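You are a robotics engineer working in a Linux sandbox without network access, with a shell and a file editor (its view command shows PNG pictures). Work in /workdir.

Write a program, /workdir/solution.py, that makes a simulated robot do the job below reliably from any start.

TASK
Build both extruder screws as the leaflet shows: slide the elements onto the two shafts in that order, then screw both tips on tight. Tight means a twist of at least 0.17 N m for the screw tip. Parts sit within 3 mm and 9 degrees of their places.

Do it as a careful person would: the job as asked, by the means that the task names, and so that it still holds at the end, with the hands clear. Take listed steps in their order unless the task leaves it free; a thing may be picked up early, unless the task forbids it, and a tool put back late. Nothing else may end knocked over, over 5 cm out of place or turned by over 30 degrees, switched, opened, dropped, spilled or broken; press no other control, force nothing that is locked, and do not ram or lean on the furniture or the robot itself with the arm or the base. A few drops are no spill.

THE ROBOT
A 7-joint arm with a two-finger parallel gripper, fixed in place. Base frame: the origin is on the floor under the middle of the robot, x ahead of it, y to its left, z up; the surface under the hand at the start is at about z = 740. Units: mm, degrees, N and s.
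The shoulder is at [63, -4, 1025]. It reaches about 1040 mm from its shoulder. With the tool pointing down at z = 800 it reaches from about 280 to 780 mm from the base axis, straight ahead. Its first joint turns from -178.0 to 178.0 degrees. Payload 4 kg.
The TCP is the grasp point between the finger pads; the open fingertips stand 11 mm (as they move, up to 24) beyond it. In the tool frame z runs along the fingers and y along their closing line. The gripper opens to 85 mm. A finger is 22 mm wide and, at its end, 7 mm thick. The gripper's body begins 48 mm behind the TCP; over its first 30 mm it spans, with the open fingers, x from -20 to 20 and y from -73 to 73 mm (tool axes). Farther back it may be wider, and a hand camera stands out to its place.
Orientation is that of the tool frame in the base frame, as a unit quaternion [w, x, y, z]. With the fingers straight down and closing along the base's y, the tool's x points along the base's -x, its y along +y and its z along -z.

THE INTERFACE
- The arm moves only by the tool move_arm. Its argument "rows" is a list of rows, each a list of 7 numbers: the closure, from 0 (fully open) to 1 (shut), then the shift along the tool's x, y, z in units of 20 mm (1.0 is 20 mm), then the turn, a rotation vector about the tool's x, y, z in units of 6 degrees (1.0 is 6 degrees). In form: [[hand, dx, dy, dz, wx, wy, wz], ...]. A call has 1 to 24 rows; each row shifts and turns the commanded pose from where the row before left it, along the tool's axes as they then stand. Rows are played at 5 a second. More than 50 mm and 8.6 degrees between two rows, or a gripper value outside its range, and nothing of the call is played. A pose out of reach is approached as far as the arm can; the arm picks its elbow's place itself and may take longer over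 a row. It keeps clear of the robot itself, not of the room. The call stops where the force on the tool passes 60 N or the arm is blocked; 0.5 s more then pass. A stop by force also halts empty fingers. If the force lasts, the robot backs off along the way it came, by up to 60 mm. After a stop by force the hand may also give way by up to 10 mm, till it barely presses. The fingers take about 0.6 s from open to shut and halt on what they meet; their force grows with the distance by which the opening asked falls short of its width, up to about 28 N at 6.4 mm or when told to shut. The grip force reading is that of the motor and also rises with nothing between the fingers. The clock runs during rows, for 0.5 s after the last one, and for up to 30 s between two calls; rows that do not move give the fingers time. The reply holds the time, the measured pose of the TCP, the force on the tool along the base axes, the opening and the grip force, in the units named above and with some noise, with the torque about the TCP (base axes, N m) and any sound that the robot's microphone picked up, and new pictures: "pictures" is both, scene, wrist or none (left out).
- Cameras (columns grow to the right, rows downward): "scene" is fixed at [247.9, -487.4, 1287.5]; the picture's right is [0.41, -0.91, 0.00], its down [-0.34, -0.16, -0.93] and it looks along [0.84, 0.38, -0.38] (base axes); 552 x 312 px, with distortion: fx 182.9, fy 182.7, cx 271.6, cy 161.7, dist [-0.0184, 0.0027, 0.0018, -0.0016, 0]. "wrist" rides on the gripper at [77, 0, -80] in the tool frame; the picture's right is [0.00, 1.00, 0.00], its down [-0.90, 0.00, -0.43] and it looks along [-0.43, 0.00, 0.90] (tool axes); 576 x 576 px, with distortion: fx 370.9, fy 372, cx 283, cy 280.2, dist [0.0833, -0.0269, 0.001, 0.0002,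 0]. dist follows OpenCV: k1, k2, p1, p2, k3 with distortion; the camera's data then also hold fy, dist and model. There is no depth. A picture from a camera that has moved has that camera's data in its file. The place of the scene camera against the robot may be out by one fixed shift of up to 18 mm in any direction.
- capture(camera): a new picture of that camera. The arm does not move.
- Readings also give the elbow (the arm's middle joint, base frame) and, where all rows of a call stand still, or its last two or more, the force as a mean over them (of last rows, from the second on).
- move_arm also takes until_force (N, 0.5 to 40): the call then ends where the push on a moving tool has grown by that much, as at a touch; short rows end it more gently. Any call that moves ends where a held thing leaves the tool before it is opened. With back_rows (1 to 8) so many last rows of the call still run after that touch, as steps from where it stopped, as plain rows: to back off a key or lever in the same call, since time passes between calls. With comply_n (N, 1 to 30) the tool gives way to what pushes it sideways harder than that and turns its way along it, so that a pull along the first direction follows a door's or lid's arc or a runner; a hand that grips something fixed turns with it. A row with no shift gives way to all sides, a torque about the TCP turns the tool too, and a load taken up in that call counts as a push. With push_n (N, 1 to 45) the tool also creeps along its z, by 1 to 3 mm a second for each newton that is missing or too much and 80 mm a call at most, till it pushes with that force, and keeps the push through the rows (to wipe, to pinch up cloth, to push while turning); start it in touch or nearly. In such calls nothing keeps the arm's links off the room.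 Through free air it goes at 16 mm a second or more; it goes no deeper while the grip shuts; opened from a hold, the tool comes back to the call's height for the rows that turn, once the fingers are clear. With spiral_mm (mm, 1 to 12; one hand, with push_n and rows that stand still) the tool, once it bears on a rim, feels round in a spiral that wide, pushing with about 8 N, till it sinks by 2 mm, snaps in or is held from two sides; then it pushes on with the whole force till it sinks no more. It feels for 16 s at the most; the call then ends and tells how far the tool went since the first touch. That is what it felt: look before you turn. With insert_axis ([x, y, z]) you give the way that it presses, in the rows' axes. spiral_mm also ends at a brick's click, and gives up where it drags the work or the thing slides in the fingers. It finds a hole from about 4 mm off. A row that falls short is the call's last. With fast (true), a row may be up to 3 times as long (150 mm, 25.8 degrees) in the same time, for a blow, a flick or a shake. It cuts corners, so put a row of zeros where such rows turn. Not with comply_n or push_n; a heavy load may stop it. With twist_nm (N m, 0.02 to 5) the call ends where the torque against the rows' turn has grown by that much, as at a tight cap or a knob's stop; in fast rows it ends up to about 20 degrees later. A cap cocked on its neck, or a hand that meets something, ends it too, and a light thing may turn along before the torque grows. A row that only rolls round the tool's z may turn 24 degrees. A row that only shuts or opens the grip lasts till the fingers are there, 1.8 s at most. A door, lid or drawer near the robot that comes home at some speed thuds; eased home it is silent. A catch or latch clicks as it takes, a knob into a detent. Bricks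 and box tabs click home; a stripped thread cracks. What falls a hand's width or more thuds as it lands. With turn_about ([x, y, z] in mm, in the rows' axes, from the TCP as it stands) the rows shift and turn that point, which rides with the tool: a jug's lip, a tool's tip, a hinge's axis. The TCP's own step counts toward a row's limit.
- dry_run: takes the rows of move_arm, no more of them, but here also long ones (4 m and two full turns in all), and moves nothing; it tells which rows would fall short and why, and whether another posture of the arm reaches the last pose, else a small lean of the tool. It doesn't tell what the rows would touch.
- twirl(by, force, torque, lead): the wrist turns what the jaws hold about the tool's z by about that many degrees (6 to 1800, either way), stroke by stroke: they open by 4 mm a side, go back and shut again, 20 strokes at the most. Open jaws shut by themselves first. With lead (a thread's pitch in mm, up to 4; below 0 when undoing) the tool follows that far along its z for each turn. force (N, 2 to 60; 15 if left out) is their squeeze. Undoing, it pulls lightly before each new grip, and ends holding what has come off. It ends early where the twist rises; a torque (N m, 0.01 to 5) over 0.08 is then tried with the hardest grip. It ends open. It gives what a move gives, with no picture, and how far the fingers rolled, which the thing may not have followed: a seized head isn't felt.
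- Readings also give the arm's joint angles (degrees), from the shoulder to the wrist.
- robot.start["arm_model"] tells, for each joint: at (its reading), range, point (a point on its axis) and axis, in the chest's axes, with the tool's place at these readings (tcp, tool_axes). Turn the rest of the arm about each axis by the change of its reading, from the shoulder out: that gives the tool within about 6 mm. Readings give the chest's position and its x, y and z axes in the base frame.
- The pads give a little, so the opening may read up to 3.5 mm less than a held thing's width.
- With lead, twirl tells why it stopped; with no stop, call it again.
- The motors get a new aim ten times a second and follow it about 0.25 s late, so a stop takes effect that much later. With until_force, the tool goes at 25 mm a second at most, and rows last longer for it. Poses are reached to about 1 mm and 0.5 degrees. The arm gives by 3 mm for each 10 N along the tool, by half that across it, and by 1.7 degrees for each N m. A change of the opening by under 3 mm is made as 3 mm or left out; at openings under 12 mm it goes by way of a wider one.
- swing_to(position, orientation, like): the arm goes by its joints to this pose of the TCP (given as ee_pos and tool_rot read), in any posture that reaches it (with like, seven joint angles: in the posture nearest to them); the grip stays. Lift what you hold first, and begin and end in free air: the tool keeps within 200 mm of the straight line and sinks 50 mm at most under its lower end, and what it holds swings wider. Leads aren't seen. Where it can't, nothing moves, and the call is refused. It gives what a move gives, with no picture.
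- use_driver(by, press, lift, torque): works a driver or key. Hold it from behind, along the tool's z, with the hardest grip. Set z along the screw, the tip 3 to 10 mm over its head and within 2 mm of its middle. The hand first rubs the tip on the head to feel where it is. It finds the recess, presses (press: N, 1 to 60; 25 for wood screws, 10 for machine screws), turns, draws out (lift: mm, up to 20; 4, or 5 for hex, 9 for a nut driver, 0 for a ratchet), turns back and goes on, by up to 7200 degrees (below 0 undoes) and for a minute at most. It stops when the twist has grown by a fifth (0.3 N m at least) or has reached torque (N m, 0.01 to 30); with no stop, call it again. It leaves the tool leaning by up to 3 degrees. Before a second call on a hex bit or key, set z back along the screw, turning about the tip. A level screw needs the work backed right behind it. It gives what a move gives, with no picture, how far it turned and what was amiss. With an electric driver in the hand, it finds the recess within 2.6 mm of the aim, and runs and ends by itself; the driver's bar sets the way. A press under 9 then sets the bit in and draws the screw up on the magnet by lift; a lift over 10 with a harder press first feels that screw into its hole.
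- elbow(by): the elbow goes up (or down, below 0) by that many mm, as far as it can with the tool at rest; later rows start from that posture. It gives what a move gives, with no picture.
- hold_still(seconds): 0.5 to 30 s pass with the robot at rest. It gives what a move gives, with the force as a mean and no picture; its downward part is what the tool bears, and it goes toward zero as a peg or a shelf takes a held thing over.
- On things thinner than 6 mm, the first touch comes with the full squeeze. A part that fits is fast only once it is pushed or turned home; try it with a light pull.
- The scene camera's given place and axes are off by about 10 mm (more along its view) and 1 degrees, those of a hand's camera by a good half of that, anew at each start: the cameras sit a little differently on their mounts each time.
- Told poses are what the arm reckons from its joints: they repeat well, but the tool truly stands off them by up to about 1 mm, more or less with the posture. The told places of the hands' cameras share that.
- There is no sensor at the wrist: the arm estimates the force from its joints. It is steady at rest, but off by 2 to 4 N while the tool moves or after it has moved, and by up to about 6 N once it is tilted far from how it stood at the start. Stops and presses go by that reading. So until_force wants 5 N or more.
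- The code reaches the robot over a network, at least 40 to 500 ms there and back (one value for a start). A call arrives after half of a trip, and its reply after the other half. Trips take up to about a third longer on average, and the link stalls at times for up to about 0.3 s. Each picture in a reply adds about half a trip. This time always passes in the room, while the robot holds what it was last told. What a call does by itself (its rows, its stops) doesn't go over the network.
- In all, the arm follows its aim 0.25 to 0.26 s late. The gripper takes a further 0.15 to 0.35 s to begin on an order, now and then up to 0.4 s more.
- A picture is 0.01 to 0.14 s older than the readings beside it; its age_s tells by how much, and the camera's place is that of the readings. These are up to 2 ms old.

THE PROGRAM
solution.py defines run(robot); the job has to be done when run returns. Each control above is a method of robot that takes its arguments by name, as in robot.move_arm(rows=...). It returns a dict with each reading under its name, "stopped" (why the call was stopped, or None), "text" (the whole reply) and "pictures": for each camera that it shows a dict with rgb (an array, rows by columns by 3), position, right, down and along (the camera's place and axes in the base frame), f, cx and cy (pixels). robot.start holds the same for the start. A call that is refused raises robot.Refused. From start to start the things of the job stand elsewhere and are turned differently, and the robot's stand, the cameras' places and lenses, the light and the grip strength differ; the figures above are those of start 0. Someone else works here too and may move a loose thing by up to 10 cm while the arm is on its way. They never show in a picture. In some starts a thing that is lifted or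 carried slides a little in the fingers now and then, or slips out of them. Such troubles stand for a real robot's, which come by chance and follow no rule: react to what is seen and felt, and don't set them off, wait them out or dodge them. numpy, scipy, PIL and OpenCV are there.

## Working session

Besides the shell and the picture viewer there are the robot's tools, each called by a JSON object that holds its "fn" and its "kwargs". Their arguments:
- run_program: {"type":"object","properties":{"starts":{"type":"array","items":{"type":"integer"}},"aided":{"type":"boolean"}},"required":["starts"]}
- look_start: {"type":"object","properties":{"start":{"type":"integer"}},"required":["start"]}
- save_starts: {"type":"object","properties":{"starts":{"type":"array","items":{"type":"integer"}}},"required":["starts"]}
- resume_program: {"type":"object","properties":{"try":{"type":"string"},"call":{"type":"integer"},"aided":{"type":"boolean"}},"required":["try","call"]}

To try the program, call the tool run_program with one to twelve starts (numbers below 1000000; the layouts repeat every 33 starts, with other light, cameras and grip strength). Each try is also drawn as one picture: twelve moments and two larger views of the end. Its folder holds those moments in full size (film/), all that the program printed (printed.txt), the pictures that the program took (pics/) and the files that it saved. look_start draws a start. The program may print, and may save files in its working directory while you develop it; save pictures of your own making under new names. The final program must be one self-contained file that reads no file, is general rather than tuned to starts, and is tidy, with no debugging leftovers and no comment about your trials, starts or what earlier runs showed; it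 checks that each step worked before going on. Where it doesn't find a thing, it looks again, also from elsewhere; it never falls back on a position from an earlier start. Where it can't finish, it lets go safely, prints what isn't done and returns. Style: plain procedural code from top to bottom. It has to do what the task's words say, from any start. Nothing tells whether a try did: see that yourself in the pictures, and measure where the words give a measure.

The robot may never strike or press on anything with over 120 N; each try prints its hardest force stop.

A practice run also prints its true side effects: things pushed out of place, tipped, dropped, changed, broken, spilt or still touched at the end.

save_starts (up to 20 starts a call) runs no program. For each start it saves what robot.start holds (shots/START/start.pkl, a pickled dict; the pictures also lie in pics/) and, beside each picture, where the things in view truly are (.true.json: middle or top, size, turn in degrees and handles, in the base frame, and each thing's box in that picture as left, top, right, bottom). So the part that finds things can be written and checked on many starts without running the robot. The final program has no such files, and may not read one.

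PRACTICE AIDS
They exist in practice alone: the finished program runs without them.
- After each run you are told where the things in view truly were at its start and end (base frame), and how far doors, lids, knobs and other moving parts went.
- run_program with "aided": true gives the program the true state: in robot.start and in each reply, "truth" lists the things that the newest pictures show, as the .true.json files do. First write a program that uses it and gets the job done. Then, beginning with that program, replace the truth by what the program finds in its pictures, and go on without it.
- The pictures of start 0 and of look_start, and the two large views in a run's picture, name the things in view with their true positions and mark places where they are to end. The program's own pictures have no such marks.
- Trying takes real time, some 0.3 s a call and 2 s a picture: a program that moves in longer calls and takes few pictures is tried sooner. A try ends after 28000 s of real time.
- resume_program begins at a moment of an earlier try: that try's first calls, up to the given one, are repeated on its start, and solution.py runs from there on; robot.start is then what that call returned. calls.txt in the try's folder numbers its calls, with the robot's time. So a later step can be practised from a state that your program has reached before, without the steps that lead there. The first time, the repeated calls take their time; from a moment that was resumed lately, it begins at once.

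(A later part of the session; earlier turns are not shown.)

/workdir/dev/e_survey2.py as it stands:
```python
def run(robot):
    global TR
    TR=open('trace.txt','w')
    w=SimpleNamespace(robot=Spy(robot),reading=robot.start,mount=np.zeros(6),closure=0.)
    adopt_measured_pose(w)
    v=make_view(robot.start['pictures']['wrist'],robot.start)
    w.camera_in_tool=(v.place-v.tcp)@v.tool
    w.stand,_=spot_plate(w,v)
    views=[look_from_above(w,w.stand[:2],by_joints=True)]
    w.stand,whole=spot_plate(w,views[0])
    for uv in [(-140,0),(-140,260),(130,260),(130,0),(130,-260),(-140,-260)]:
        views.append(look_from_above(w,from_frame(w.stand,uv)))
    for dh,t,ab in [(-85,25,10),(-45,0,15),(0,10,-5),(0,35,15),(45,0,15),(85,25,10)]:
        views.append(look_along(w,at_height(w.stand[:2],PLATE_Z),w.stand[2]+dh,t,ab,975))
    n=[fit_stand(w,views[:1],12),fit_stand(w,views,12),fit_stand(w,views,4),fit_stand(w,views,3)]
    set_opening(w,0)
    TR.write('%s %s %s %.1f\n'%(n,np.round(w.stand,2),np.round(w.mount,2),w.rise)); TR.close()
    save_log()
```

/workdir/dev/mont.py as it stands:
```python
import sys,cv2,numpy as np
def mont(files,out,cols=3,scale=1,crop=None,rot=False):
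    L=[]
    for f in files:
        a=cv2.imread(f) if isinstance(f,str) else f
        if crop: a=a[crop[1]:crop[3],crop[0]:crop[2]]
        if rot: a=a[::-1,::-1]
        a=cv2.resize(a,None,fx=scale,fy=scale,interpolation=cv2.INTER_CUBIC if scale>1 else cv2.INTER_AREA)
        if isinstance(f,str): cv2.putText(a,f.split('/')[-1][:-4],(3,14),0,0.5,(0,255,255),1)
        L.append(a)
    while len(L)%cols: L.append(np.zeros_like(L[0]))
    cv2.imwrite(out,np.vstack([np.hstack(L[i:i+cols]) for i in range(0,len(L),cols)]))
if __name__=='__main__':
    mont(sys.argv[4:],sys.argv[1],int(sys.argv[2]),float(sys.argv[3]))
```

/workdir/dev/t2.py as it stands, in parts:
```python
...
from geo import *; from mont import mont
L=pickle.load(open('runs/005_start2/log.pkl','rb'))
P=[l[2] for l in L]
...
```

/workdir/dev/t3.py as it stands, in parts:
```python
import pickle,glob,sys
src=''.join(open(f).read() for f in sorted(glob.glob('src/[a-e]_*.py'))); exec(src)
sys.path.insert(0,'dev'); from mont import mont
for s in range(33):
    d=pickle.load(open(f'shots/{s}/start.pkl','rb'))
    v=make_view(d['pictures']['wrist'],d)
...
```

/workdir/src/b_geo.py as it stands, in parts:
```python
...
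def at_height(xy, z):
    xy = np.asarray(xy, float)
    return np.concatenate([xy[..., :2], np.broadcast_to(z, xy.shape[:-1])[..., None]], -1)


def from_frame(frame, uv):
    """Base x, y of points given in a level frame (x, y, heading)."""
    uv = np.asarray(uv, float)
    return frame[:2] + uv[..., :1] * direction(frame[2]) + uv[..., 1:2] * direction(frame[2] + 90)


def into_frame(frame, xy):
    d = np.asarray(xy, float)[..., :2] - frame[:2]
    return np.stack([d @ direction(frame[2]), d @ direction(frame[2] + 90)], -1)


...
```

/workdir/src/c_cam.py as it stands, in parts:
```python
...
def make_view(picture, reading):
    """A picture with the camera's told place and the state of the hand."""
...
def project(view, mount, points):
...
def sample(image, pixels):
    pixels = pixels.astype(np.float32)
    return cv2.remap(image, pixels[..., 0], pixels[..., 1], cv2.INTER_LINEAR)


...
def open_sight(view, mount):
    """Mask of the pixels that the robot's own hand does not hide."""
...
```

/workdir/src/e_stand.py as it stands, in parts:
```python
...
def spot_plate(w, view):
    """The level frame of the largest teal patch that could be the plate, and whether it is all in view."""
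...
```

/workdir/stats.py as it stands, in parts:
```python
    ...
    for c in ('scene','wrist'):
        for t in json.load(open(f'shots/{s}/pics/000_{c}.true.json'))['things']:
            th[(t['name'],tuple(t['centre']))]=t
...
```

{"fn": "run_program", "kwargs": {"starts": [2,15], "aided": true}}

```text
start 2: the program ran to its end; ended at 47 s after 28 calls; force stops 0; side effects: none; picture: runs/016_start2/film.png
truly, at the start (base frame, mm): conveying element middle [552.0, 171.0, 753.0], turned 109.0 degrees; kneading block middle [544.0, 78.0, 750.0], turned 169.0 degrees; reverse element middle [743.0, 81.0, 747.0], turned 58.0 degrees; conveying element middle [474.0, 303.0, 753.0], turned -167.0 degrees; mixing element middle [401.0, -13.0, 748.0], turned 118.0 degrees; kneading block middle [671.0, 252.0, 750.0], turned -114.0 degrees; conveying element middle [732.0, -150.0, 753.0], turned 159.0 degrees; conveying element middle [670.0, -198.0, 753.0], turned -25.0 degrees; kneading block middle [603.0, -474.0, 750.0], turned -58.0 degrees; reverse element middle [700.0, -25.0, 747.0], turned -125.0 degrees; conveying element middle [483.0, -310.0, 753.0], turned 102.0 degrees; mixing element middle [516.0, -180.0, 748.0], turned 10.0 degrees; kneading block middle [588.0, -362.0, 750.0], turned -151.0 degrees; conveying element middle [664.0, -274.0, 753.0], turned 62.0 degrees; screw tip middle [660.0, 151.0, 754.0], turned 133.0 degrees; screw tip middle [514.0, -4.0, 754.0], turned -158.0 degrees
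truly, at the end (base frame, mm): conveying element middle [552.0, 171.0, 753.0], turned 109.0 degrees; kneading block middle [544.0, 78.0, 750.0], turned 169.0 degrees; reverse element middle [743.0, 81.0, 747.0], turned 58.0 degrees; conveying element middle [474.0, 303.0, 753.0], turned -167.0 degrees; mixing element middle [401.0, -13.0, 748.0], turned 118.0 degrees; kneading block middle [671.0, 252.0, 750.0], turned -114.0 degrees; conveying element middle [732.0, -150.0, 753.0], turned 159.0 degrees; conveying element middle [670.0, -198.0, 753.0], turned -25.0 degrees; kneading block middle [603.0, -474.0, 750.0], turned -58.0 degrees; reverse element middle [700.0, -25.0, 747.0], turned -125.0 degrees; conveying element middle [483.0, -310.0, 753.0], turned 102.0 degrees; mixing element middle [516.0, -180.0, 748.0], turned 10.0 degrees; kneading block middle [588.0, -362.0, 750.0], turned -151.0 degrees; conveying element middle [664.0, -274.0, 753.0], turned 62.0 degrees; screw tip middle [660.0, 151.0, 754.0], turned 133.0 degrees; screw tip middle [514.0, -4.0, 754.0], turned -158.0 degrees

start 15: the program ran to its end; ended at 39 s after 28 calls; force stops 0; side effects: none; picture: runs/016_start15/film.png
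truly, at the start (base frame, mm): conveying element middle [570.0, -3.0, 753.0], turned -141.0 degrees; kneading block middle [611.0, 101.0, 750.0], turned -116.0 degrees; reverse element middle [676.0, 208.0, 747.0], turned 46.0 degrees; conveying element middle [462.0, 246.0, 753.0], turned -143.0 degrees; mixing element middle [636.0, 284.0, 748.0], turned 142.0 degrees; kneading block middle [758.0, 161.0, 750.0], turned -68.0 degrees; conveying element middle [837.0, 18.0, 753.0], turned 60.0 degrees; conveying element middle [687.0, -328.0, 753.0], turned -105.0 degrees; kneading block middle [616.0, -184.0, 750.0], turned 100.0 degrees; reverse element middle [626.0, -25.0, 747.0], turned -62.0 degrees; conveying element middle [828.0, -162.0, 753.0], turned 106.0 degrees; mixing element middle [734.0, -181.0, 748.0], turned -127.0 degrees; kneading block middle [633.0, -250.0, 750.0], turned -166.0 degrees; conveying element middle [774.0, -21.0, 753.0], turned -129.0 degrees; screw tip middle [635.0, -128.0, 754.0], turned 164.0 degrees; screw tip middle [546.0, -238.0, 754.0], turned 3.0 degrees
truly, at the end (base frame, mm): conveying element middle [570.0, -3.0, 753.0], turned -141.0 degrees; kneading block middle [611.0, 101.0, 750.0], turned -116.0 degrees; reverse element middle [676.0, 208.0, 747.0], turned 46.0 degrees; conveying element middle [462.0, 246.0, 753.0], turned -143.0 degrees; mixing element middle [636.0, 284.0, 748.0], turned 142.0 degrees; kneading block middle [758.0, 161.0, 750.0], turned -68.0 degrees; conveying element middle [837.0, 18.0, 753.0], turned 60.0 degrees; conveying element middle [687.0, -328.0, 753.0], turned -105.0 degrees; kneading block middle [616.0, -184.0, 750.0], turned 100.0 degrees; reverse element middle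 [626.0, -25.0, 747.0], turned -62.0 degrees; conveying element middle [828.0, -162.0, 753.0], turned 106.0 degrees; mixing element middle [734.0, -181.0, 748.0], turned -127.0 degrees; kneading block middle [633.0, -250.0, 750.0], turned -166.0 degrees; conveying element middle [774.0, -21.0, 753.0], turned -129.0 degrees; screw tip middle [635.0, -128.0, 754.0], turned 164.0 degrees; screw tip middle [546.0, -238.0, 754.0], turned 3.0 degrees
```

```bash
cd /workdir; cat runs/016_start15/trace.txt | cut -c1-220; tail -1 runs/016_start2/trace.txt; ls runs/016_start15/pics; python3 dev/mont.py v.png 5 0.55 runs/016_start15/pics/*wrist.png
```

```text
1 swing_to t8.7 [617.9, 7.9, 1067.3] F[0.2, 2.1, 0.1] T[-0.34, 0.19, -0.09] w85.2 g0.2 j[2, 27, 2, 68, -1, 75, 1]   
2 move_arm t9.8 [618.9, 8.0, 1067.0] F[-0.6, 1.8, 0.3] T[-0.31, 0.12, -0.03] w85.2 g0.1 j[2, 27, 2, 68, -1, 75, 1]   
3 VIEW 0 ['look_from_above', 'run', '<module>']
4 move_arm t11.5 [491.7, -3.9, 1067.4] F[-0.1, 0.9, 0.7] T[-0.17, -0.03, 0.01] w85.2 g0.0 j[1, 10, 2, 92, 0, 68, 1]   
5 VIEW 1 ['look_from_above', 'run', '<module>']
6 move_arm t13.7 [499.3, 226.5, 1067.4] F[0.9, 1.4, 0.8] T[-0.35, 0.07, 0.07] w85.2 g0.0 j[20, 19, -10, 81, 4, 71, -3]   
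7 VIEW 2 ['look_from_above', 'run', '<module>']
8 move_arm t15.5 [628.7, 189.3, 1050.0] F[1.9, -0.1, -0.9] T[-0.04, 0.19, 0.03] w85.2 g0.1 j[14, 19, -6, 92, 4, 35, -3]   
9 VIEW 3 ['look_from_above', 'run', '<module>']
10 move_arm t17.6 [650.9, -4.2, 1052.3] F[0.3, 0.7, -0.1] T[-0.15, -0.03, -0.11] w85.2 g0.1 j[-1, 20, 0, 88, 0, 43, 0]   
11 VIEW 4 ['look_from_above', 'run', '<module>']
12 move_arm t19.6 [627.1, -196.9, 1049.5] F[0.2, 1.4, -0.5] T[-0.36, 0.04, -0.17] w85.2 g0.0 j[-15, 19, 6, 93, -4, 35, 4]   
13 VIEW 5 ['look_from_above', 'run', '<module>']
14 move_arm t21.5 [498.9, -235.1, 1067.3] F[-0.3, 0.5, 0.1] T[-0.14, -0.05, -0.17] w85.2 g0.0 j[-21, 19, 11, 81, -4, 71, 4]   
15 VIEW 6 ['look_from_above', 'run', '<module>']
16 move_arm t24.4 [686.4, 86.2, 974.7] F[-0.4, -0.4, 0.3] T[0.04, -0.16, 0.02] w85.2 g0.2 j[33, 57, 46, 41, -12, 91, -89]   
17 VIEW 7 ['look_along', 'run', '<module>']
18 move_arm t26.9 [678.9, 11.3, 974.8] F[0.4, 0.0, 0.7] T[-0.01, 0.11, 0.08] w85.2 g0.0 j[11, 48, 27, 50, -20, 86, -36]   
19 VIEW 8 ['look_along', 'run', '<module>']
20 move_arm t29.3 [749.1, -5.1, 974.8] F[-0.1, 1.0, 0.2] T[-0.2, -0.01, -0.02] w85.2 g0.1 j[6, 50, 20, 44, -16, 78, 7]   
21 VIEW 9 ['look_along', 'run', '<module>']
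22 move_arm t31.7 [527.5, -4.4, 974.7] F[2.5, 0.4, 0.4] T[-0.12, 0.36, 0.07] w85.2 g0.1 j[12, 8, 16, 125, -16, 13, 17]   
23 VIEW 10 ['look_along', 'run', '<module>']
24 move_arm t34.3 [679.9, -19.6, 974.8] F[-0.1, 0.6, 1.4] T[-0.28, 0.14, 0.02] w85.2 g0.0 j[1, 47, 8, 49, -6, 85, 50]   
25 VIEW 11 ['look_along', 'run', '<module>']
26 move_arm t36.8 [687.3, -93.9, 975.0] F[1.7, -0.1, -0.1] T[0.05, 0.4, 0.14] w85.2 g0.1 j[-23, 55, -10, 39, -16, 92, 102]   
27 VIEW 12 ['look_along', 'run', '<module>']
28 move_arm t38.8 [687.4, -93.8, 975.0] F[1.6, 0.1, -0.1] T[0.03, 0.38, 0.14] w0.0 g18.5 j[-23, 55, -10, 39, -16, 92, 102]   
[4, 41, 40, 42] [ 6.9074e+02 -2.1000e-01  3.0000e-02] [-5.42 -2.22  1.7  -0.43 -0.59 -0.09] -0.3
[3, 38, 38, 38] [ 5.9109e+02 -5.0680e+01  2.0000e-02] [ 4.02 -2.83  0.64 -0.37 -0.39  0.33] -1.2
000_scene.json
000_scene.png
000_wrist.json
000_wrist.png
004_wrist.json
004_wrist.png
006_wrist.json
006_wrist.png
009_wrist.json
009_wrist.png
011_wrist.json
011_wrist.png
013_wrist.json
013_wrist.png
016_wrist.json
016_wrist.png
018_wrist.json
018_wrist.png
020_wrist.json
020_wrist.png
023_wrist.json
023_wrist.png
025_wrist.json
025_wrist.png
027_wrist.json
027_wrist.png
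030_wrist.json
030_wrist.png
032_wrist.json
032_wrist.png
```

View /workdir/v.png

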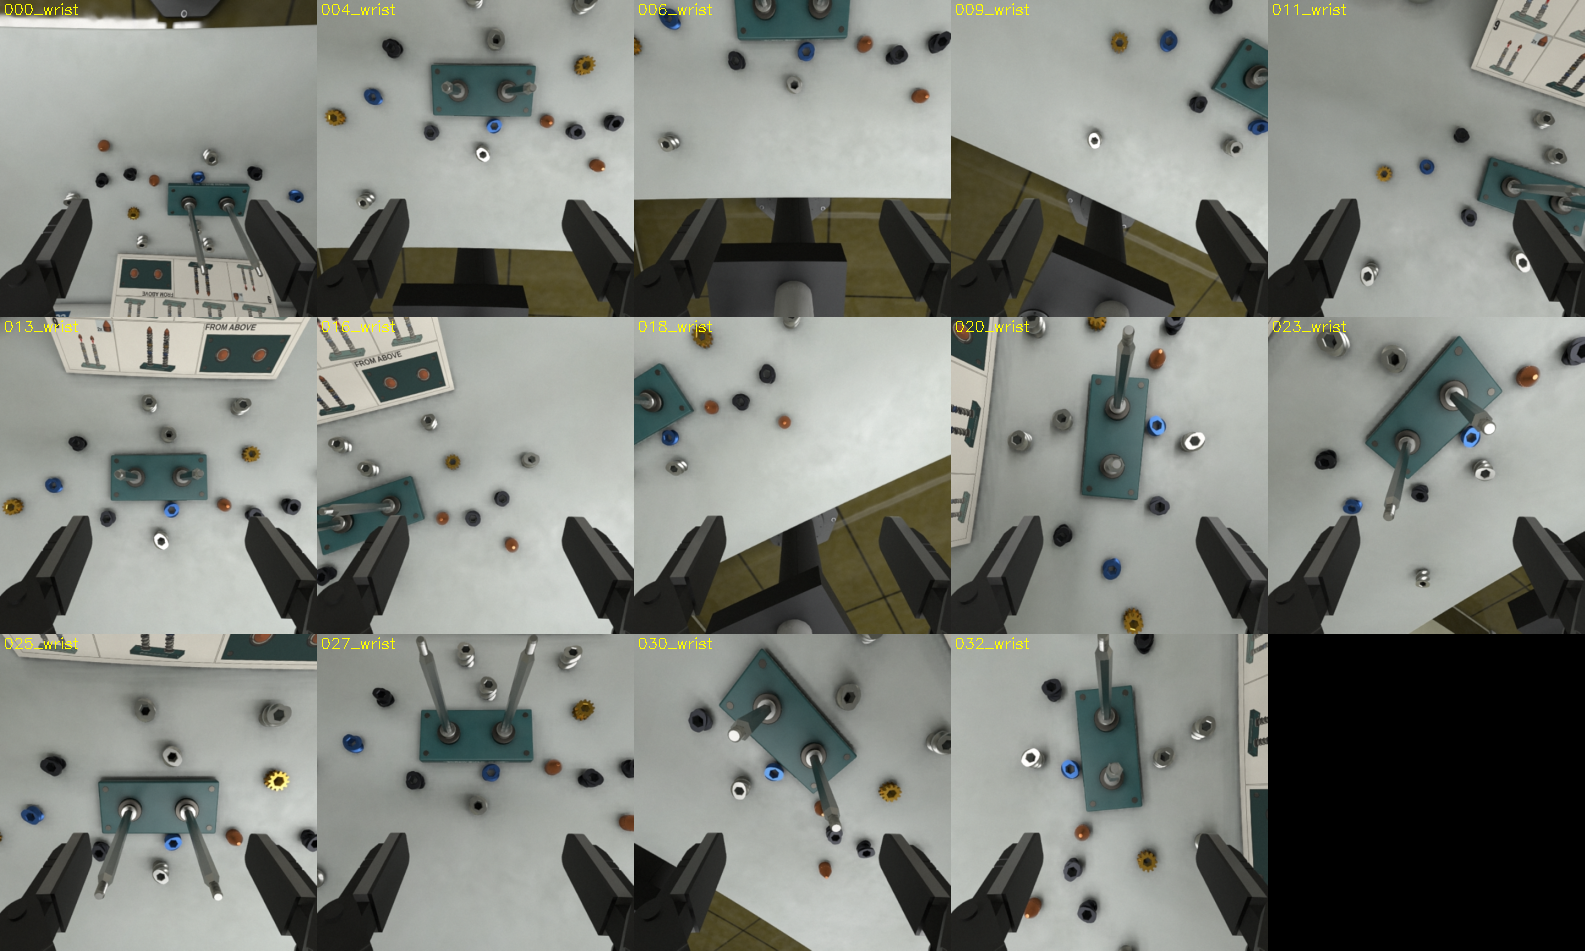

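```bash
cd /workdir; cat > dev/t4.py <<'E'
import pickle,glob,sys,json
src=''.join(open(f).read() for f in sorted(glob.glob('src/[a-e]_*.py'))); exec(src)
sys.path.insert(0,'dev'); from mont import mont
ims=[];ALL=[];ST={}
for s in range(33):
    d=pickle.load(open(f'shots/{s}/start.pkl','rb'))
    v=make_view(d['pictures']['wrist'],d)
    w=SimpleNamespace(mount=np.zeros(6))
    f,wh=spot_plate(w,v)
    if s!=23: f=np.array([round((f[0]-37)/50)*50+40,round(f[1]/50)*50,0.])
    ST[s]=f
    T={}
    for c in('scene','wrist'):
        for t in json.load(open(f'shots/{s}/pics/000_{c}.true.json'))['things']: T[tuple(t['centre'])]=t
    uv=into_frame(f,np.array(list(T)))
    ALL.append(uv)
    U,V=np.meshgrid(np.arange(400,-20,-2.),np.arange(400,-400,-2.),indexing='ij')
    o=sample(v.rgb,project(v,w.mount,at_height(from_frame(f,np.stack([U,V],-1)),740.)))[...,::-1].astype(np.uint8).copy()
    for u in(150,200,250): cv2.line(o,(0,(400-u)//2),(399,(400-u)//2),(0,0,255),1) if u==200 else cv2.line(o,(0,(400-u)//2),(20,(400-u)//2),(0,0,255),1)
    for u_,v_ in uv: cv2.circle(o,(int((400-v_)/2),int((400-u_)/2)),7,(0,255,0),1)
    cv2.putText(o,'%d %d %d'%(s,f[0],f[1]),(3,14),0,0.5,(0,255,255),1); ims.append(o)
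mont(ims,'v.png',5,.8)
A=np.vstack(ALL); print(A.min(0),A.max(0)); print(np.round(A[np.argsort(-A[:,0])[:25]]).tolist())
d=np.minimum(np.linalg.norm(A-[0,45],axis=1),np.linalg.norm(A+[0,45],axis=1)); print(np.round(A[np.argsort(d)[:20]]).tolist())
pickle.dump(ST,open('dev/stands.pkl','wb'))
E
python3 dev/t4.py
```

```text
[-262. -424.] [248. 414.]
[[248.0, 210.0], [219.0, -229.0], [210.0, 218.0], [191.0, -311.0], [182.0, 278.0], [180.0, -281.0], [177.0, 39.0], [176.0, -228.0], [175.0, -101.0], [175.0, -129.0], [174.0, -88.0], [174.0, 259.0], [174.0, -269.0], [171.0, -280.0], [171.0, 226.0], [170.0, 60.0], [168.0, -195.0], [166.0, -126.0], [166.0, -126.0], [161.0, 2.0], [161.0, -211.0], [159.0, 68.0], [159.0, 25.0], [159.0, -9.0], [157.0, -45.0]]
[[-60.0, 51.0], [60.0, -37.0], [60.0, 30.0], [-64.0, -25.0], [65.0, -25.0], [71.0, -32.0], [37.0, -107.0], [68.0, 16.0], [75.0, -34.0], [-76.0, 46.0], [76.0, 49.0], [71.0, -17.0], [-78.0, -55.0], [80.0, -45.0], [-80.0, -46.0], [-67.0, 90.0], [83.0, -50.0], [-74.0, 6.0], [76.0, -82.0], [85.0, -37.0]]
```

View /workdir/v.png

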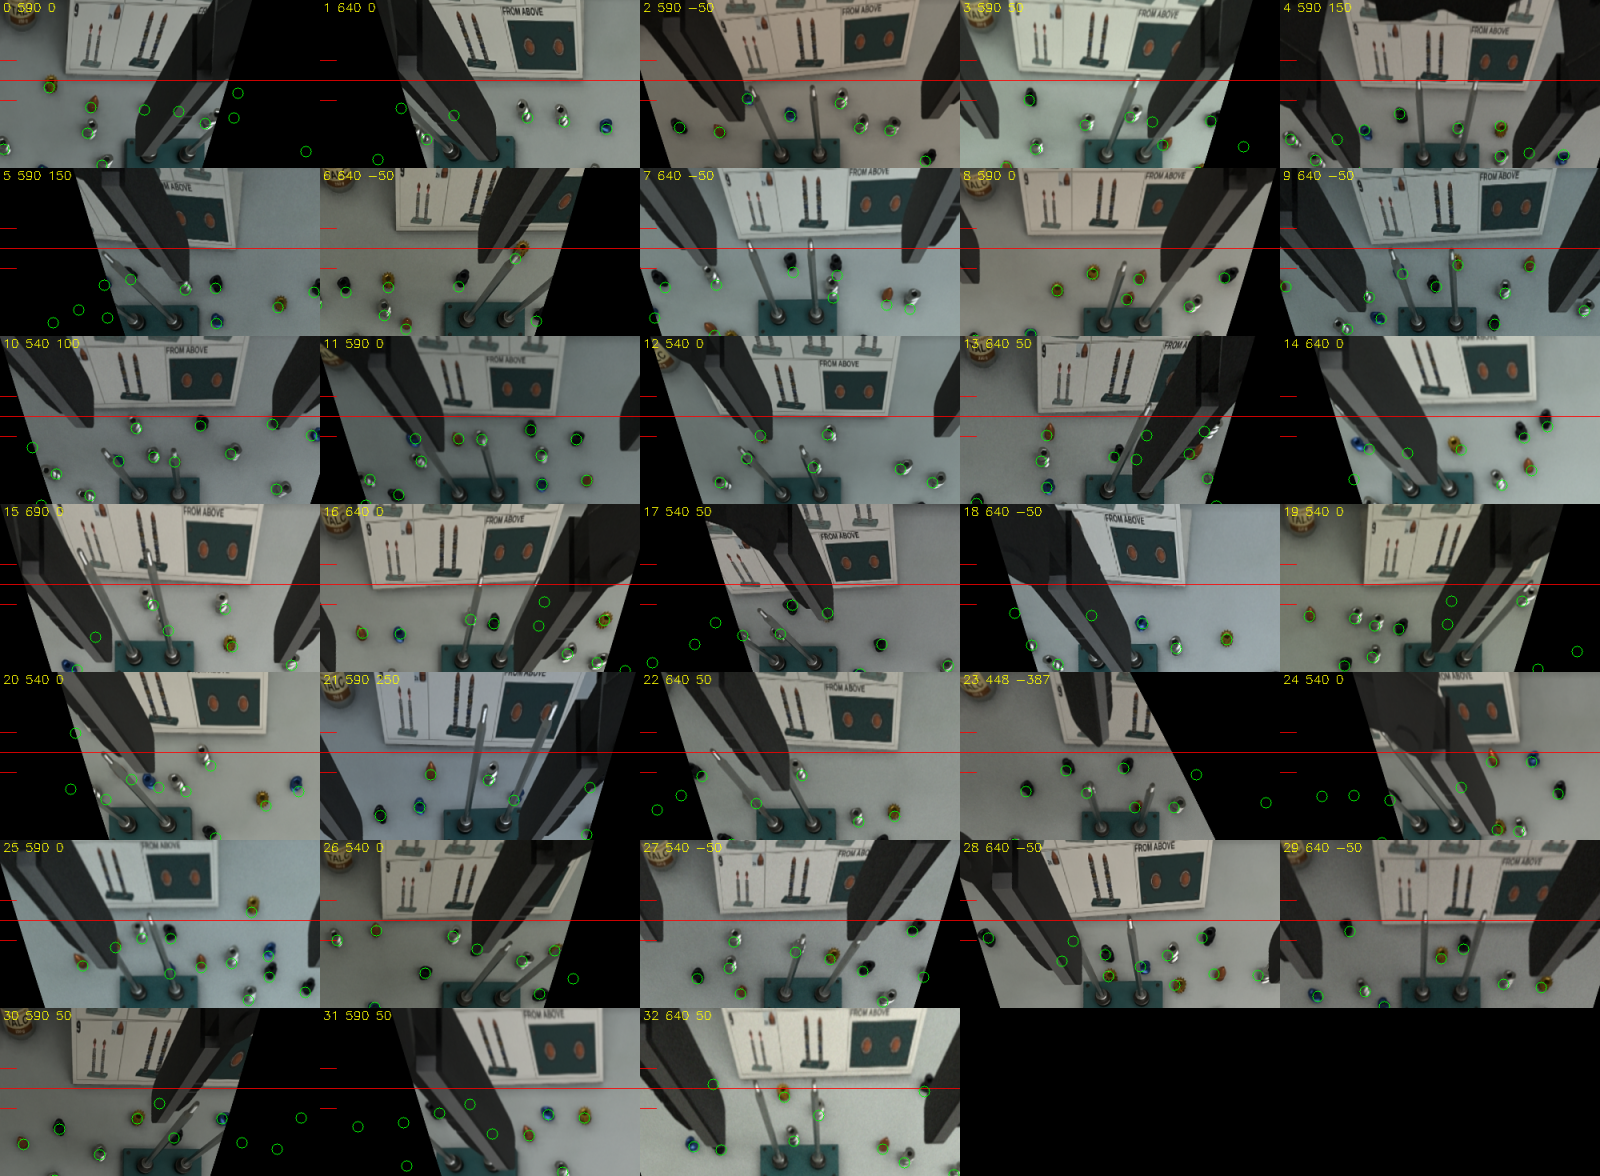

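```bash
cd /workdir; cat > dev/t5.py <<'E'
import pickle,glob,sys,json
src=''.join(open(f).read() for f in sorted(glob.glob('src/[a-e]_*.py'))); exec(src)
sys.path.insert(0,'dev'); from mont import mont
L=pickle.load(open('runs/006_start2/log.pkl','rb'))
mount=np.array([4.02,-2.83,0.64,-0.37,-0.39,0.33])
print([(i,l[0],l[1]['width']) for i,l in enumerate(L)])
L5=pickle.load(open('runs/005_start2/log.pkl','rb'))
ims=[]
ws=[l[1]['width'] for l in L]
pick=[L5[0]]+[L[int(np.argmin(np.abs(np.array(ws)-x)))] for x in(47,29)]
for l in pick:
    v=make_view(l[2],l[1])
    Z,Y=np.meshgrid(np.arange(35,-65,-.2),np.arange(-10,90,.2),indexing='ij')
    P=np.stack([np.full_like(Z,11),Y,Z],-1)
    o=sample(v.rgb,project(v,mount,v.tcp+P@v.tool.T))[...,::-1]
    o=(255*(o/255)**.5).astype(np.uint8).copy()
    for k in range(0,100,10):
        cv2.line(o,(k*5,0),(k*5,499),(0,0,255),1); cv2.putText(o,str(k-10),(k*5+2,12),0,.4,(0,255,255),1)
        cv2.line(o,(0,k*5+25),(499,k*5+25),(0,0,255),1); cv2.putText(o,str(30-k),(2,k*5+22),0,.4,(0,255,255),1)
    ims.append(o)
for l in pick:
    v=make_view(l[2],l[1]); m=open_sight(v,mount)
    o=(255*(v.rgb[...,::-1]/255)**.5*(.6+.4*m[...,None])).astype(np.uint8); ims.append(cv2.resize(o,(500,500)))
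mont(ims,'v.png',3,1)
E
python3 dev/t5.py
```

```text
[(0, 'open', 51.2), (1, 'held', 29.1), (2, 'lifted', 29.1), (3, 'above', 29.1), (4, 'down', 29.1), (5, 'let go', 47.3), (6, 'after', 47.3), (7, 'open', 51.2), (8, 'held', 29.1), (9, 'lifted', 29.1), (10, 'above', 29.1), (11, 'down', 28.8), (12, 'let go', 47.3), (13, 'after', 47.3), (14, 'open', 51.2), (15, 'held', 29.1), (16, 'lifted', 29.1), (17, 'above', 29.1), (18, 'down', 28.3), (19, 'let go', 47.3), (20, 'after', 47.3), (21, 'open', 51.2), (22, 'held', 29.1), (23, 'lifted', 29.1), (24, 'above', 29.1), (25, 'down', 29.1), (26, 'let go', 47.3), (27, 'after', 47.3), (28, '', 47.3)]
```

View /workdir/v.png

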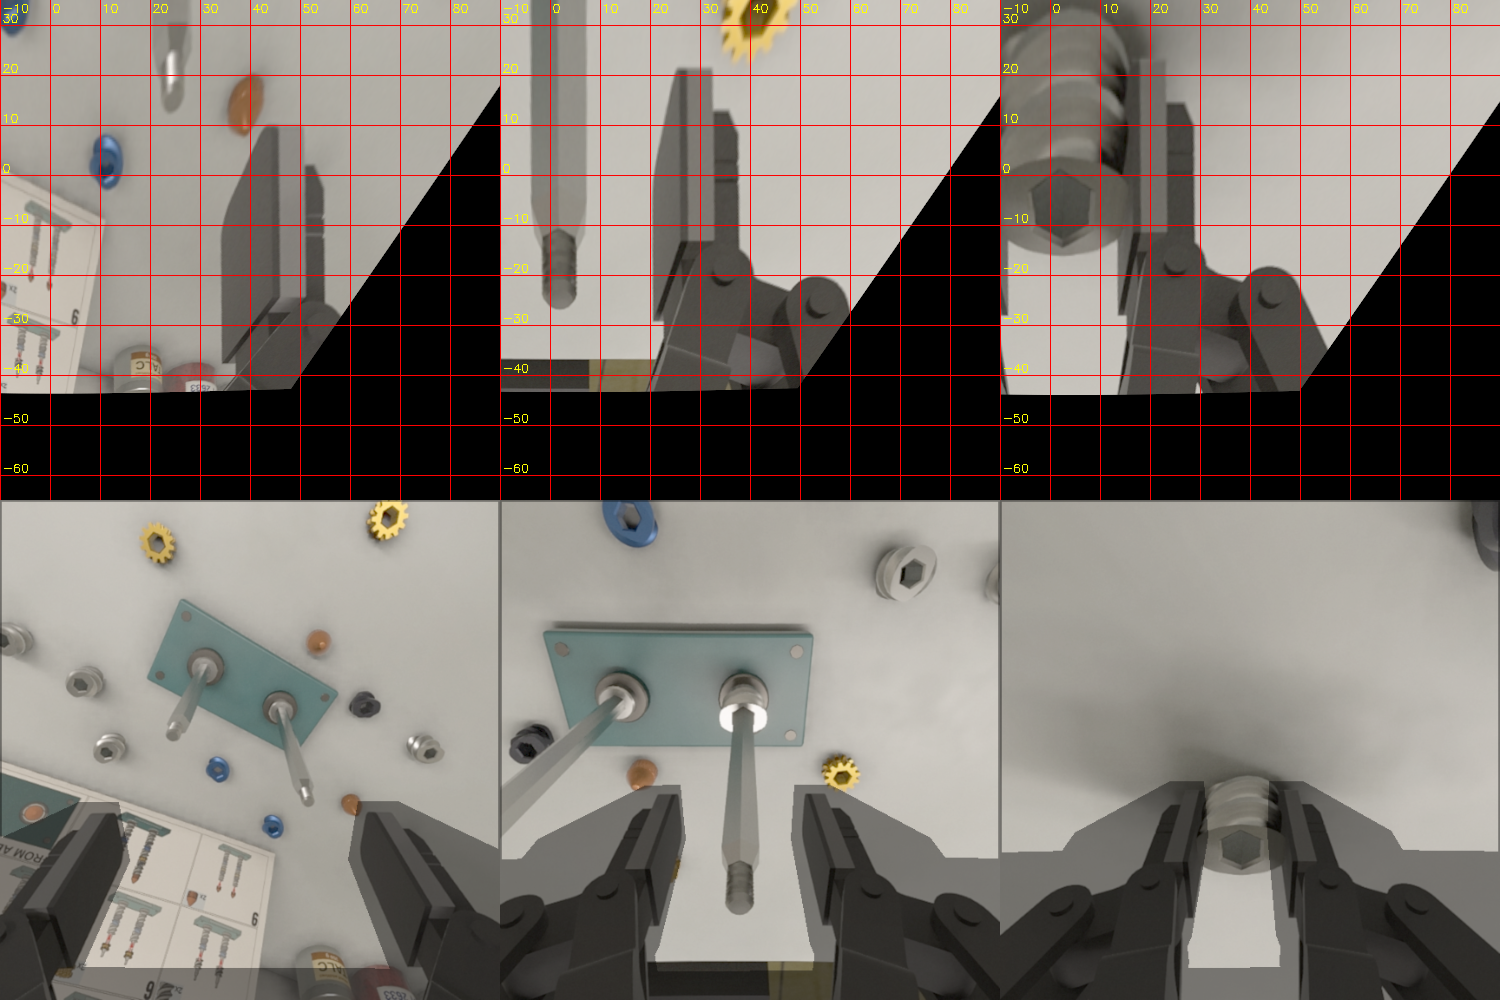

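```bash
cd /workdir; sed -i 's/(0,35,15),//; s/(-85,25,10),(-45,0,15)/(-80,25,10),(-40,0,15)/; s/(45,0,15),(85,25,10)/(40,0,15),(80,25,10)/' dev/e_survey2.py; cat src/[a-e]_*.py dev/tail_log.py dev/e_survey2.py > solution.py
```

```text
(no output)
```

{"fn": "run_program", "kwargs": {"starts": [4,10,17,20,23,26,32,9], "aided": true}}

```text
start 4: the program ran to its end; ended at 48 s after 26 calls; force stops 0; side effects: none; picture: runs/017_start4/film.png
truly, at the start (base frame, mm): conveying element middle [641.0, 524.0, 753.0], turned 108.0 degrees; kneading block middle [706.0, 251.0, 750.0], turned -81.0 degrees; reverse element middle [665.0, 340.0, 747.0], turned 37.0 degrees; conveying element middle [590.0, 462.0, 753.0], turned -102.0 degrees; mixing element middle [642.0, 408.0, 748.0], turned -110.0 degrees; kneading block middle [408.0, 273.0, 750.0], turned -148.0 degrees; conveying element middle [670.0, 105.0, 753.0], turned 107.0 degrees; conveying element middle [600.0, 0.0, 753.0], turned -61.0 degrees; kneading block middle [434.0, -192.0, 750.0], turned -106.0 degrees; reverse element middle [603.0, -158.0, 747.0], turned -63.0 degrees; conveying element middle [608.0, -73.0, 753.0], turned 131.0 degrees; mixing element middle [675.0, -1.0, 748.0], turned 36.0 degrees; kneading block middle [498.0, 55.0, 750.0], turned 90.0 degrees; conveying element middle [476.0, -74.0, 753.0], turned -179.0 degrees; screw tip middle [558.0, 351.0, 754.0], turned 98.0 degrees; screw tip middle [488.0, 225.0, 754.0], turned 49.0 degrees
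truly, at the end (base frame, mm): conveying element middle [641.0, 524.0, 753.0], turned 108.0 degrees; kneading block middle [706.0, 251.0, 750.0], turned -81.0 degrees; reverse element middle [665.0, 340.0, 747.0], turned 37.0 degrees; conveying element middle [590.0, 462.0, 753.0], turned -102.0 degrees; mixing element middle [642.0, 408.0, 748.0], turned -110.0 degrees; kneading block middle [408.0, 273.0, 750.0], turned -148.0 degrees; conveying element middle [670.0, 105.0, 753.0], turned 107.0 degrees; conveying element middle [600.0, 0.0, 753.0], turned -61.0 degrees; kneading block middle [434.0, -192.0, 750.0], turned -106.0 degrees; reverse element middle [603.0, -158.0, 747.0], turned -63.0 degrees; conveying element middle [608.0, -73.0, 753.0], turned 131.0 degrees; mixing element middle [675.0, -1.0, 748.0], turned 36.0 degrees; kneading block middle [498.0, 55.0, 750.0], turned 90.0 degrees; conveying element middle [476.0, -74.0, 753.0], turned -179.0 degrees; screw tip middle [558.0, 351.0, 754.0], turned 98.0 degrees; screw tip middle [488.0, 225.0, 754.0], turned 49.0 degrees

start 10: the program ran to its end; ended at 44 s after 26 calls; force stops 0; side effects: none; picture: runs/017_start10/film.png
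truly, at the start (base frame, mm): conveying element middle [710.0, 160.0, 753.0], turned 32.0 degrees; kneading block middle [484.0, 237.0, 750.0], turned 27.0 degrees; reverse element middle [627.0, 203.0, 747.0], turned -120.0 degrees; conveying element middle [596.0, 359.0, 753.0], turned 70.0 degrees; mixing element middle [429.0, 54.0, 748.0], turned 21.0 degrees; kneading block middle [517.0, 398.0, 750.0], turned -70.0 degrees; conveying element middle [541.0, 276.0, 753.0], turned 62.0 degrees; conveying element middle [557.0, -191.0, 753.0], turned 31.0 degrees; kneading block middle [715.0, -1.0, 750.0], turned -81.0 degrees; reverse element middle [691.0, -278.0, 747.0], turned 61.0 degrees; conveying element middle [646.0, -76.0, 753.0], turned 48.0 degrees; mixing element middle [403.0, -25.0, 748.0], turned -29.0 degrees; kneading block middle [720.0, -181.0, 750.0], turned 42.0 degrees; conveying element middle [637.0, 116.0, 753.0], turned -61.0 degrees; screw tip middle [661.0, 419.0, 754.0], turned 173.0 degrees; screw tip middle [625.0, 63.0, 754.0], turned -78.0 degrees
truly, at the end (base frame, mm): conveying element middle [710.0, 160.0, 753.0], turned 32.0 degrees; kneading block middle [484.0, 237.0, 750.0], turned 27.0 degrees; reverse element middle [627.0, 203.0, 747.0], turned -120.0 degrees; conveying element middle [596.0, 359.0, 753.0], turned 70.0 degrees; mixing element middle [429.0, 54.0, 748.0], turned 21.0 degrees; kneading block middle [517.0, 398.0, 750.0], turned -70.0 degrees; conveying element middle [541.0, 276.0, 753.0], turned 62.0 degrees; conveying element middle [557.0, -191.0, 753.0], turned 31.0 degrees; kneading block middle [715.0, -1.0, 750.0], turned -81.0 degrees; reverse element middle [691.0, -278.0, 747.0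], turned 61.0 degrees; conveying element middle [646.0, -76.0, 753.0], turned 48.0 degrees; mixing element middle [403.0, -25.0, 748.0], turned -29.0 degrees; kneading block middle [720.0, -181.0, 750.0], turned 42.0 degrees; conveying element middle [637.0, 116.0, 753.0], turned -61.0 degrees; screw tip middle [661.0, 419.0, 754.0], turned 173.0 degrees; screw tip middle [625.0, 63.0, 754.0], turned -78.0 degrees

start 17: the program ran to its end; ended at 36 s after 26 calls; force stops 0; side effects: none; picture: runs/017_start17/film.png
truly, at the start (base frame, mm): conveying element middle [459.0, 408.0, 753.0], turned 54.0 degrees; kneading block middle [450.0, 115.0, 750.0], turned 112.0 degrees; reverse element middle [544.0, 420.0, 747.0], turned -165.0 degrees; conveying element middle [589.0, 314.0, 753.0], turned -105.0 degrees; mixing element middle [668.0, -18.0, 748.0], turned -138.0 degrees; kneading block middle [687.0, 69.0, 750.0], turned -15.0 degrees; conveying element middle [422.0, 272.0, 753.0], turned -87.0 degrees; conveying element middle [612.0, 193.0, 753.0], turned 96.0 degrees; kneading block middle [590.0, -154.0, 750.0], turned 135.0 degrees; reverse element middle [515.0, -100.0, 747.0], turned -124.0 degrees; conveying element middle [616.0, 99.0, 753.0], turned 166.0 degrees; mixing element middle [426.0, -59.0, 748.0], turned 164.0 degrees; kneading block middle [350.0, 40.0, 750.0], turned 51.0 degrees; conveying element middle [535.0, -320.0, 753.0], turned 141.0 degrees; screw tip middle [644.0, 261.0, 754.0], turned -92.0 degrees; screw tip middle [371.0, -169.0, 754.0], turned 118.0 degrees
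truly, at the end (base frame, mm): conveying element middle [459.0, 408.0, 753.0], turned 54.0 degrees; kneading block middle [450.0, 115.0, 750.0], turned 112.0 degrees; reverse element middle [544.0, 420.0, 747.0], turned -165.0 degrees; conveying element middle [589.0, 314.0, 753.0], turned -105.0 degrees; mixing element middle [668.0, -18.0, 748.0], turned -138.0 degrees; kneading block middle [687.0, 69.0, 750.0], turned -15.0 degrees; conveying element middle [422.0, 272.0, 753.0], turned -87.0 degrees; conveying element middle [612.0, 193.0, 753.0], turned 96.0 degrees; reverse element middle [515.0, -100.0, 747.0], turned -124.0 degrees; conveying element middle [616.0, 99.0, 753.0], turned 166.0 degrees; mixing element middle [426.0, -59.0, 748.0], turned 164.0 degrees; kneading block middle [350.0, 40.0, 750.0], turned 51.0 degrees; conveying element middle [535.0, -320.0, 753.0], turned 141.0 degrees; screw tip middle [644.0, 261.0, 754.0], turned -92.0 degrees; screw tip middle [371.0, -169.0, 754.0], turned 118.0 degrees; leaflet middle [831.0, 16.0, 873.0], turned -87.0 degrees

start 20: the program ran to its end; ended at 36 s after 26 calls; force stops 0; side effects: none; picture: runs/017_start20/film.png
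truly, at the start (base frame, mm): conveying element middle [462.0, 142.0, 753.0], turned 147.0 degrees; kneading block middle [398.0, 228.0, 750.0], turned 146.0 degrees; reverse element middle [651.0, 4.0, 747.0], turned -180.0 degrees; conveying element middle [622.0, 135.0, 753.0], turned 178.0 degrees; mixing element middle [470.0, 253.0, 748.0], turned -29.0 degrees; kneading block middle [648.0, 223.0, 750.0], turned -71.0 degrees; conveying element middle [641.0, -64.0, 753.0], turned 82.0 degrees; conveying element middle [401.0, 36.0, 753.0], turned -1.0 degrees; kneading block middle [420.0, -69.0, 750.0], turned 107.0 degrees; reverse element middle [642.0, -346.0, 747.0], turned 150.0 degrees; conveying element middle [706.0, -126.0, 753.0], turned 26.0 degrees; mixing element middle [606.0, -264.0, 748.0], turned 122.0 degrees; kneading block middle [526.0, -138.0, 750.0], turned 123.0 degrees; conveying element middle [351.0, -260.0, 753.0], turned 109.0 degrees; screw tip middle [788.0, 210.0, 754.0], turned 158.0 degrees; screw tip middle [672.0, 72.0, 754.0], turned -85.0 degrees
truly, at the end (base frame, mm): conveying element middle [462.0, 142.0, 753.0], turned 147.0 degrees; kneading block middle [398.0, 228.0, 750.0], turned 146.0 degrees; reverse element middle [651.0, 4.0, 747.0], turned -180.0 degrees; conveying element middle [622.0, 135.0, 753.0], turned 178.0 degrees; mixing element middle [470.0, 253.0, 748.0], turned -29.0 degrees; kneading block middle [648.0, 223.0, 750.0], turned -71.0 degrees; conveying element middle [641.0, -64.0, 753.0], turned 82.0 degrees; conveying element middle [401.0, 36.0, 753.0], turned -1.0 degrees; kneading block middle [420.0, -69.0, 750.0], turned 107.0 degrees; reverse element middle [642.0, -346.0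, 747.0], turned 150.0 degrees; conveying element middle [706.0, -126.0, 753.0], turned 26.0 degrees; kneading block middle [526.0, -138.0, 750.0], turned 123.0 degrees; conveying element middle [351.0, -260.0, 753.0], turned 109.0 degrees; screw tip middle [788.0, 210.0, 754.0], turned 158.0 degrees; screw tip middle [672.0, 72.0, 754.0], turned -85.0 degrees; leaflet middle [862.0, -66.0, 873.0], turned -91.0 degrees

start 23: the program ran to its end; ended at 41 s after 26 calls; force stops 0; side effects: none; picture: runs/017_start23/film.png
truly, at the start (base frame, mm): conveying element middle [456.0, -62.0, 753.0], turned 149.0 degrees; kneading block middle [653.0, -400.0, 750.0], turned 27.0 degrees; reverse element middle [558.0, -131.0, 747.0], turned -119.0 degrees; conveying element middle [612.0, -180.0, 753.0], turned -86.0 degrees; mixing element middle [337.0, -185.0, 748.0], turned -178.0 degrees; kneading block middle [687.0, -293.0, 750.0], turned 140.0 degrees; conveying element middle [400.0, -331.0, 753.0], turned 49.0 degrees; conveying element middle [396.0, -526.0, 753.0], turned -7.0 degrees; kneading block middle [554.0, -506.0, 750.0], turned -71.0 degrees; reverse element middle [267.0, -315.0, 747.0], turned -120.0 degrees; conveying element middle [328.0, -341.0, 753.0], turned -119.0 degrees; mixing element middle [242.0, -697.0, 748.0], turned 63.0 degrees; kneading block middle [414.0, -624.0, 750.0], turned -179.0 degrees; conveying element middle [576.0, -397.0, 753.0], turned -79.0 degrees; screw tip middle [526.0, -230.0, 754.0], turned 133.0 degrees; screw tip middle [465.0, -456.0, 754.0], turned -59.0 degrees
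truly, at the end (base frame, mm): conveying element middle [456.0, -62.0, 753.0], turned 149.0 degrees; kneading block middle [653.0, -400.0, 750.0], turned 27.0 degrees; mixing element middle [337.0, -185.0, 748.0], turned -178.0 degrees; kneading block middle [687.0, -293.0, 750.0], turned 140.0 degrees; conveying element middle [400.0, -331.0, 753.0], turned 49.0 degrees; conveying element middle [396.0, -526.0, 753.0], turned -7.0 degrees; kneading block middle [554.0, -506.0, 750.0], turned -71.0 degrees; reverse element middle [267.0, -315.0, 747.0], turned -120.0 degrees; conveying element middle [328.0, -341.0, 753.0], turned -119.0 degrees; mixing element middle [242.0, -697.0, 748.0], turned 63.0 degrees; kneading block middle [414.0, -624.0, 750.0], turned -179.0 degrees; conveying element middle [576.0, -397.0, 753.0], turned -79.0 degrees; screw tip middle [526.0, -230.0, 754.0], turned 133.0 degrees; screw tip middle [465.0, -456.0, 754.0], turned -59.0 degrees; leaflet middle [619.0, -651.0, 873.0], turned -136.0 degrees

start 26: the program ran to its end; ended at 45 s after 26 calls; force stops 0; side effects: none; picture: runs/017_start26/film.png
truly, at the start (base frame, mm): conveying element middle [690.0, 357.0, 753.0], turned 22.0 degrees; kneading block middle [357.0, 101.0, 750.0], turned 94.0 degrees; reverse element middle [522.0, 263.0, 747.0], turned -122.0 degrees; conveying element middle [434.0, 39.0, 753.0], turned 79.0 degrees; mixing element middle [343.0, 7.0, 748.0], turned -108.0 degrees; kneading block middle [608.0, 137.0, 750.0], turned -52.0 degrees; conveying element middle [443.0, 118.0, 753.0], turned 171.0 degrees; conveying element middle [638.0, -104.0, 753.0], turned -123.0 degrees; kneading block middle [555.0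, -148.0, 750.0], turned -86.0 degrees; reverse element middle [386.0, -236.0, 747.0], turned 179.0 degrees; conveying element middle [699.0, 68.0, 753.0], turned 160.0 degrees; mixing element middle [664.0, -187.0, 748.0], turned 23.0 degrees; kneading block middle [667.0, 8.0, 750.0], turned -80.0 degrees; conveying element middle [594.0, -232.0, 753.0], turned -158.0 degrees; screw tip middle [714.0, 259.0, 754.0], turned 166.0 degrees; screw tip middle [444.0, -21.0, 754.0], turned -14.0 degrees
truly, at the end (base frame, mm): kneading block middle [357.0, 101.0, 750.0], turned 94.0 degrees; reverse element middle [522.0, 263.0, 747.0], turned -122.0 degrees; conveying element middle [434.0, 39.0, 753.0], turned 79.0 degrees; mixing element middle [343.0, 7.0, 748.0], turned -108.0 degrees; kneading block middle [608.0, 137.0, 750.0], turned -52.0 degrees; conveying element middle [443.0, 118.0, 753.0], turned 171.0 degrees; conveying element middle [638.0, -104.0, 753.0], turned -123.0 degrees; kneading block middle [555.0, -148.0, 750.0], turned -86.0 degrees; reverse element middle [386.0, -236.0, 747.0], turned 179.0 degrees; conveying element middle [699.0, 68.0, 753.0], turned 160.0 degrees; mixing element middle [664.0, -187.0, 748.0], turned 23.0 degrees; kneading block middle [667.0, 8.0, 750.0], turned -80.0 degrees; conveying element middle [594.0, -232.0, 753.0], turned -158.0 degrees; screw tip middle [444.0, -21.0, 754.0], turned -14.0 degrees; leaflet middle [850.0, 37.0, 873.0], turned -88.0 degrees

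start 32: the program crashed; ended at 36 s after 26 calls; force stops 0; side effects: none; picture: runs/017_start32/film.png
truly, at the start (base frame, mm): conveying element middle [708.0, 66.0, 753.0], turned -135.0 degrees; kneading block middle [520.0, 356.0, 750.0], turned -124.0 degrees; reverse element middle [694.0, 315.0, 747.0], turned -23.0 degrees; conveying element middle [530.0, 45.0, 753.0], turned 137.0 degrees; mixing element middle [817.0, 89.0, 748.0], turned -66.0 degrees; kneading block middle [685.0, 248.0, 750.0], turned -29.0 degrees; conveying element middle [850.0, 268.0, 753.0], turned 115.0 degrees; conveying element middle [653.0, -211.0, 753.0], turned -163.0 degrees; kneading block middle [571.0, -123.0, 750.0], turned -139.0 degrees; reverse element middle [525.0, 196.0, 747.0], turned -120.0 degrees; conveying element middle [772.0, 4.0, 753.0], turned -145.0 degrees; mixing element middle [508.0, -234.0, 748.0], turned 113.0 degrees; kneading block middle [831.0, -261.0, 750.0], turned 60.0 degrees; conveying element middle [623.0, -334.0, 753.0], turned 108.0 degrees; screw tip middle [468.0, 84.0, 754.0], turned 24.0 degrees; screw tip middle [687.0, -156.0, 754.0], turned -57.0 degrees
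truly, at the end (base frame, mm): conveying element middle [708.0, 66.0, 753.0], turned -135.0 degrees; kneading block middle [520.0, 356.0, 750.0], turned -124.0 degrees; reverse element middle [694.0, 315.0, 747.0], turned -23.0 degrees; conveying element middle [530.0, 45.0, 753.0], turned 137.0 degrees; mixing element middle [817.0, 89.0, 748.0], turned -66.0 degrees; kneading block middle [685.0, 248.0, 750.0], turned -29.0 degrees; conveying element middle [850.0, 268.0, 753.0], turned 115.0 degrees; conveying element middle [653.0, -211.0, 753.0], turned -163.0 degrees; kneading block middle [571.0, -123.0, 750.0], turned -139.0 degrees; reverse element middle [525.0, 196.0, 747.0], turned -120.0 degrees; conveying element middle [772.0, 4.0, 753.0], turned -145.0 degrees; mixing element middle [508.0, -234.0, 748.0], turned 113.0 degrees; kneading block middle [831.0, -261.0, 750.0], turned 60.0 degrees; conveying element middle [623.0, -334.0, 753.0], turned 108.0 degrees; screw tip middle [468.0, 84.0, 754.0], turned 24.0 degrees; screw tip middle [687.0, -156.0, 754.0], turned -57.0 degrees
Traceback (most recent call last):
  File "solution.py", line 340, in run
    TR.write('%s %s %s %.1f\n'%(n,np.round(w.stand,2),np.round(w.mount,2),w.rise)); TR.close()
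                                                                          ^^^^^^
AttributeError: 'types.SimpleNamespace' object has no attribute 'rise'

start 9: the program ran to its end; ended at 39 s after 26 calls; force stops 0; side effects: none; picture: runs/017_start9/film.png
truly, at the start (base frame, mm): conveying element middle [638.0, 181.0, 753.0], turned 159.0 degrees; kneading block middle [541.0, -211.0, 750.0], turned 51.0 degrees; reverse element middle [663.0, 97.0, 747.0], turned 79.0 degrees; conveying element middle [487.0, 42.0, 753.0], turned -162.0 degrees; mixing element middle [540.0, -12.0, 748.0], turned -61.0 degrees; kneading block middle [495.0, 212.0, 750.0], turned 102.0 degrees; conveying element middle [717.0, 127.0, 753.0], turned 156.0 degrees; conveying element middle [727.0, -212.0, 753.0], turned 177.0 degrees; kneading block middle [743.0, -40.0, 750.0], turned -152.0 degrees; reverse element middle [776.0, 43.0, 747.0], turned -49.0 degrees; conveying element middle [573.0, 40.0, 753.0], turned 177.0 degrees; mixing element middle [797.0, -95.0, 748.0], turned -154.0 degrees; kneading block middle [649.0, -186.0, 750.0], turned -147.0 degrees; conveying element middle [684.0, -410.0, 753.0], turned 50.0 degrees; screw tip middle [743.0, 336.0, 754.0], turned -151.0 degrees; screw tip middle [794.0, -275.0, 754.0], turned 5.0 degrees
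truly, at the end (base frame, mm): conveying element middle [638.0, 181.0, 753.0], turned 159.0 degrees; kneading block middle [541.0, -211.0, 750.0], turned 51.0 degrees; reverse element middle [663.0, 97.0, 747.0], turned 79.0 degrees; conveying element middle [487.0, 42.0, 753.0], turned -162.0 degrees; mixing element middle [540.0, -12.0, 748.0], turned -61.0 degrees; kneading block middle [495.0, 212.0, 750.0], turned 102.0 degrees; conveying element middle [717.0, 127.0, 753.0], turned 156.0 degrees; conveying element middle [727.0, -212.0, 753.0], turned 177.0 degrees; kneading block middle [743.0, -40.0, 750.0], turned -152.0 degrees; reverse element middle [776.0, 43.0, 747.0], turned -49.0 degrees; conveying element middle [573.0, 40.0, 753.0], turned 177.0 degrees; mixing element middle [797.0, -95.0, 748.0], turned -154.0 degrees; kneading block middle [649.0, -186.0, 750.0], turned -147.0 degrees; conveying element middle [684.0, -410.0, 753.0], turned 50.0 degrees; screw tip middle [743.0, 336.0, 754.0], turned -151.0 degrees; screw tip middle [794.0, -275.0, 754.0], turned 5.0 degrees
```

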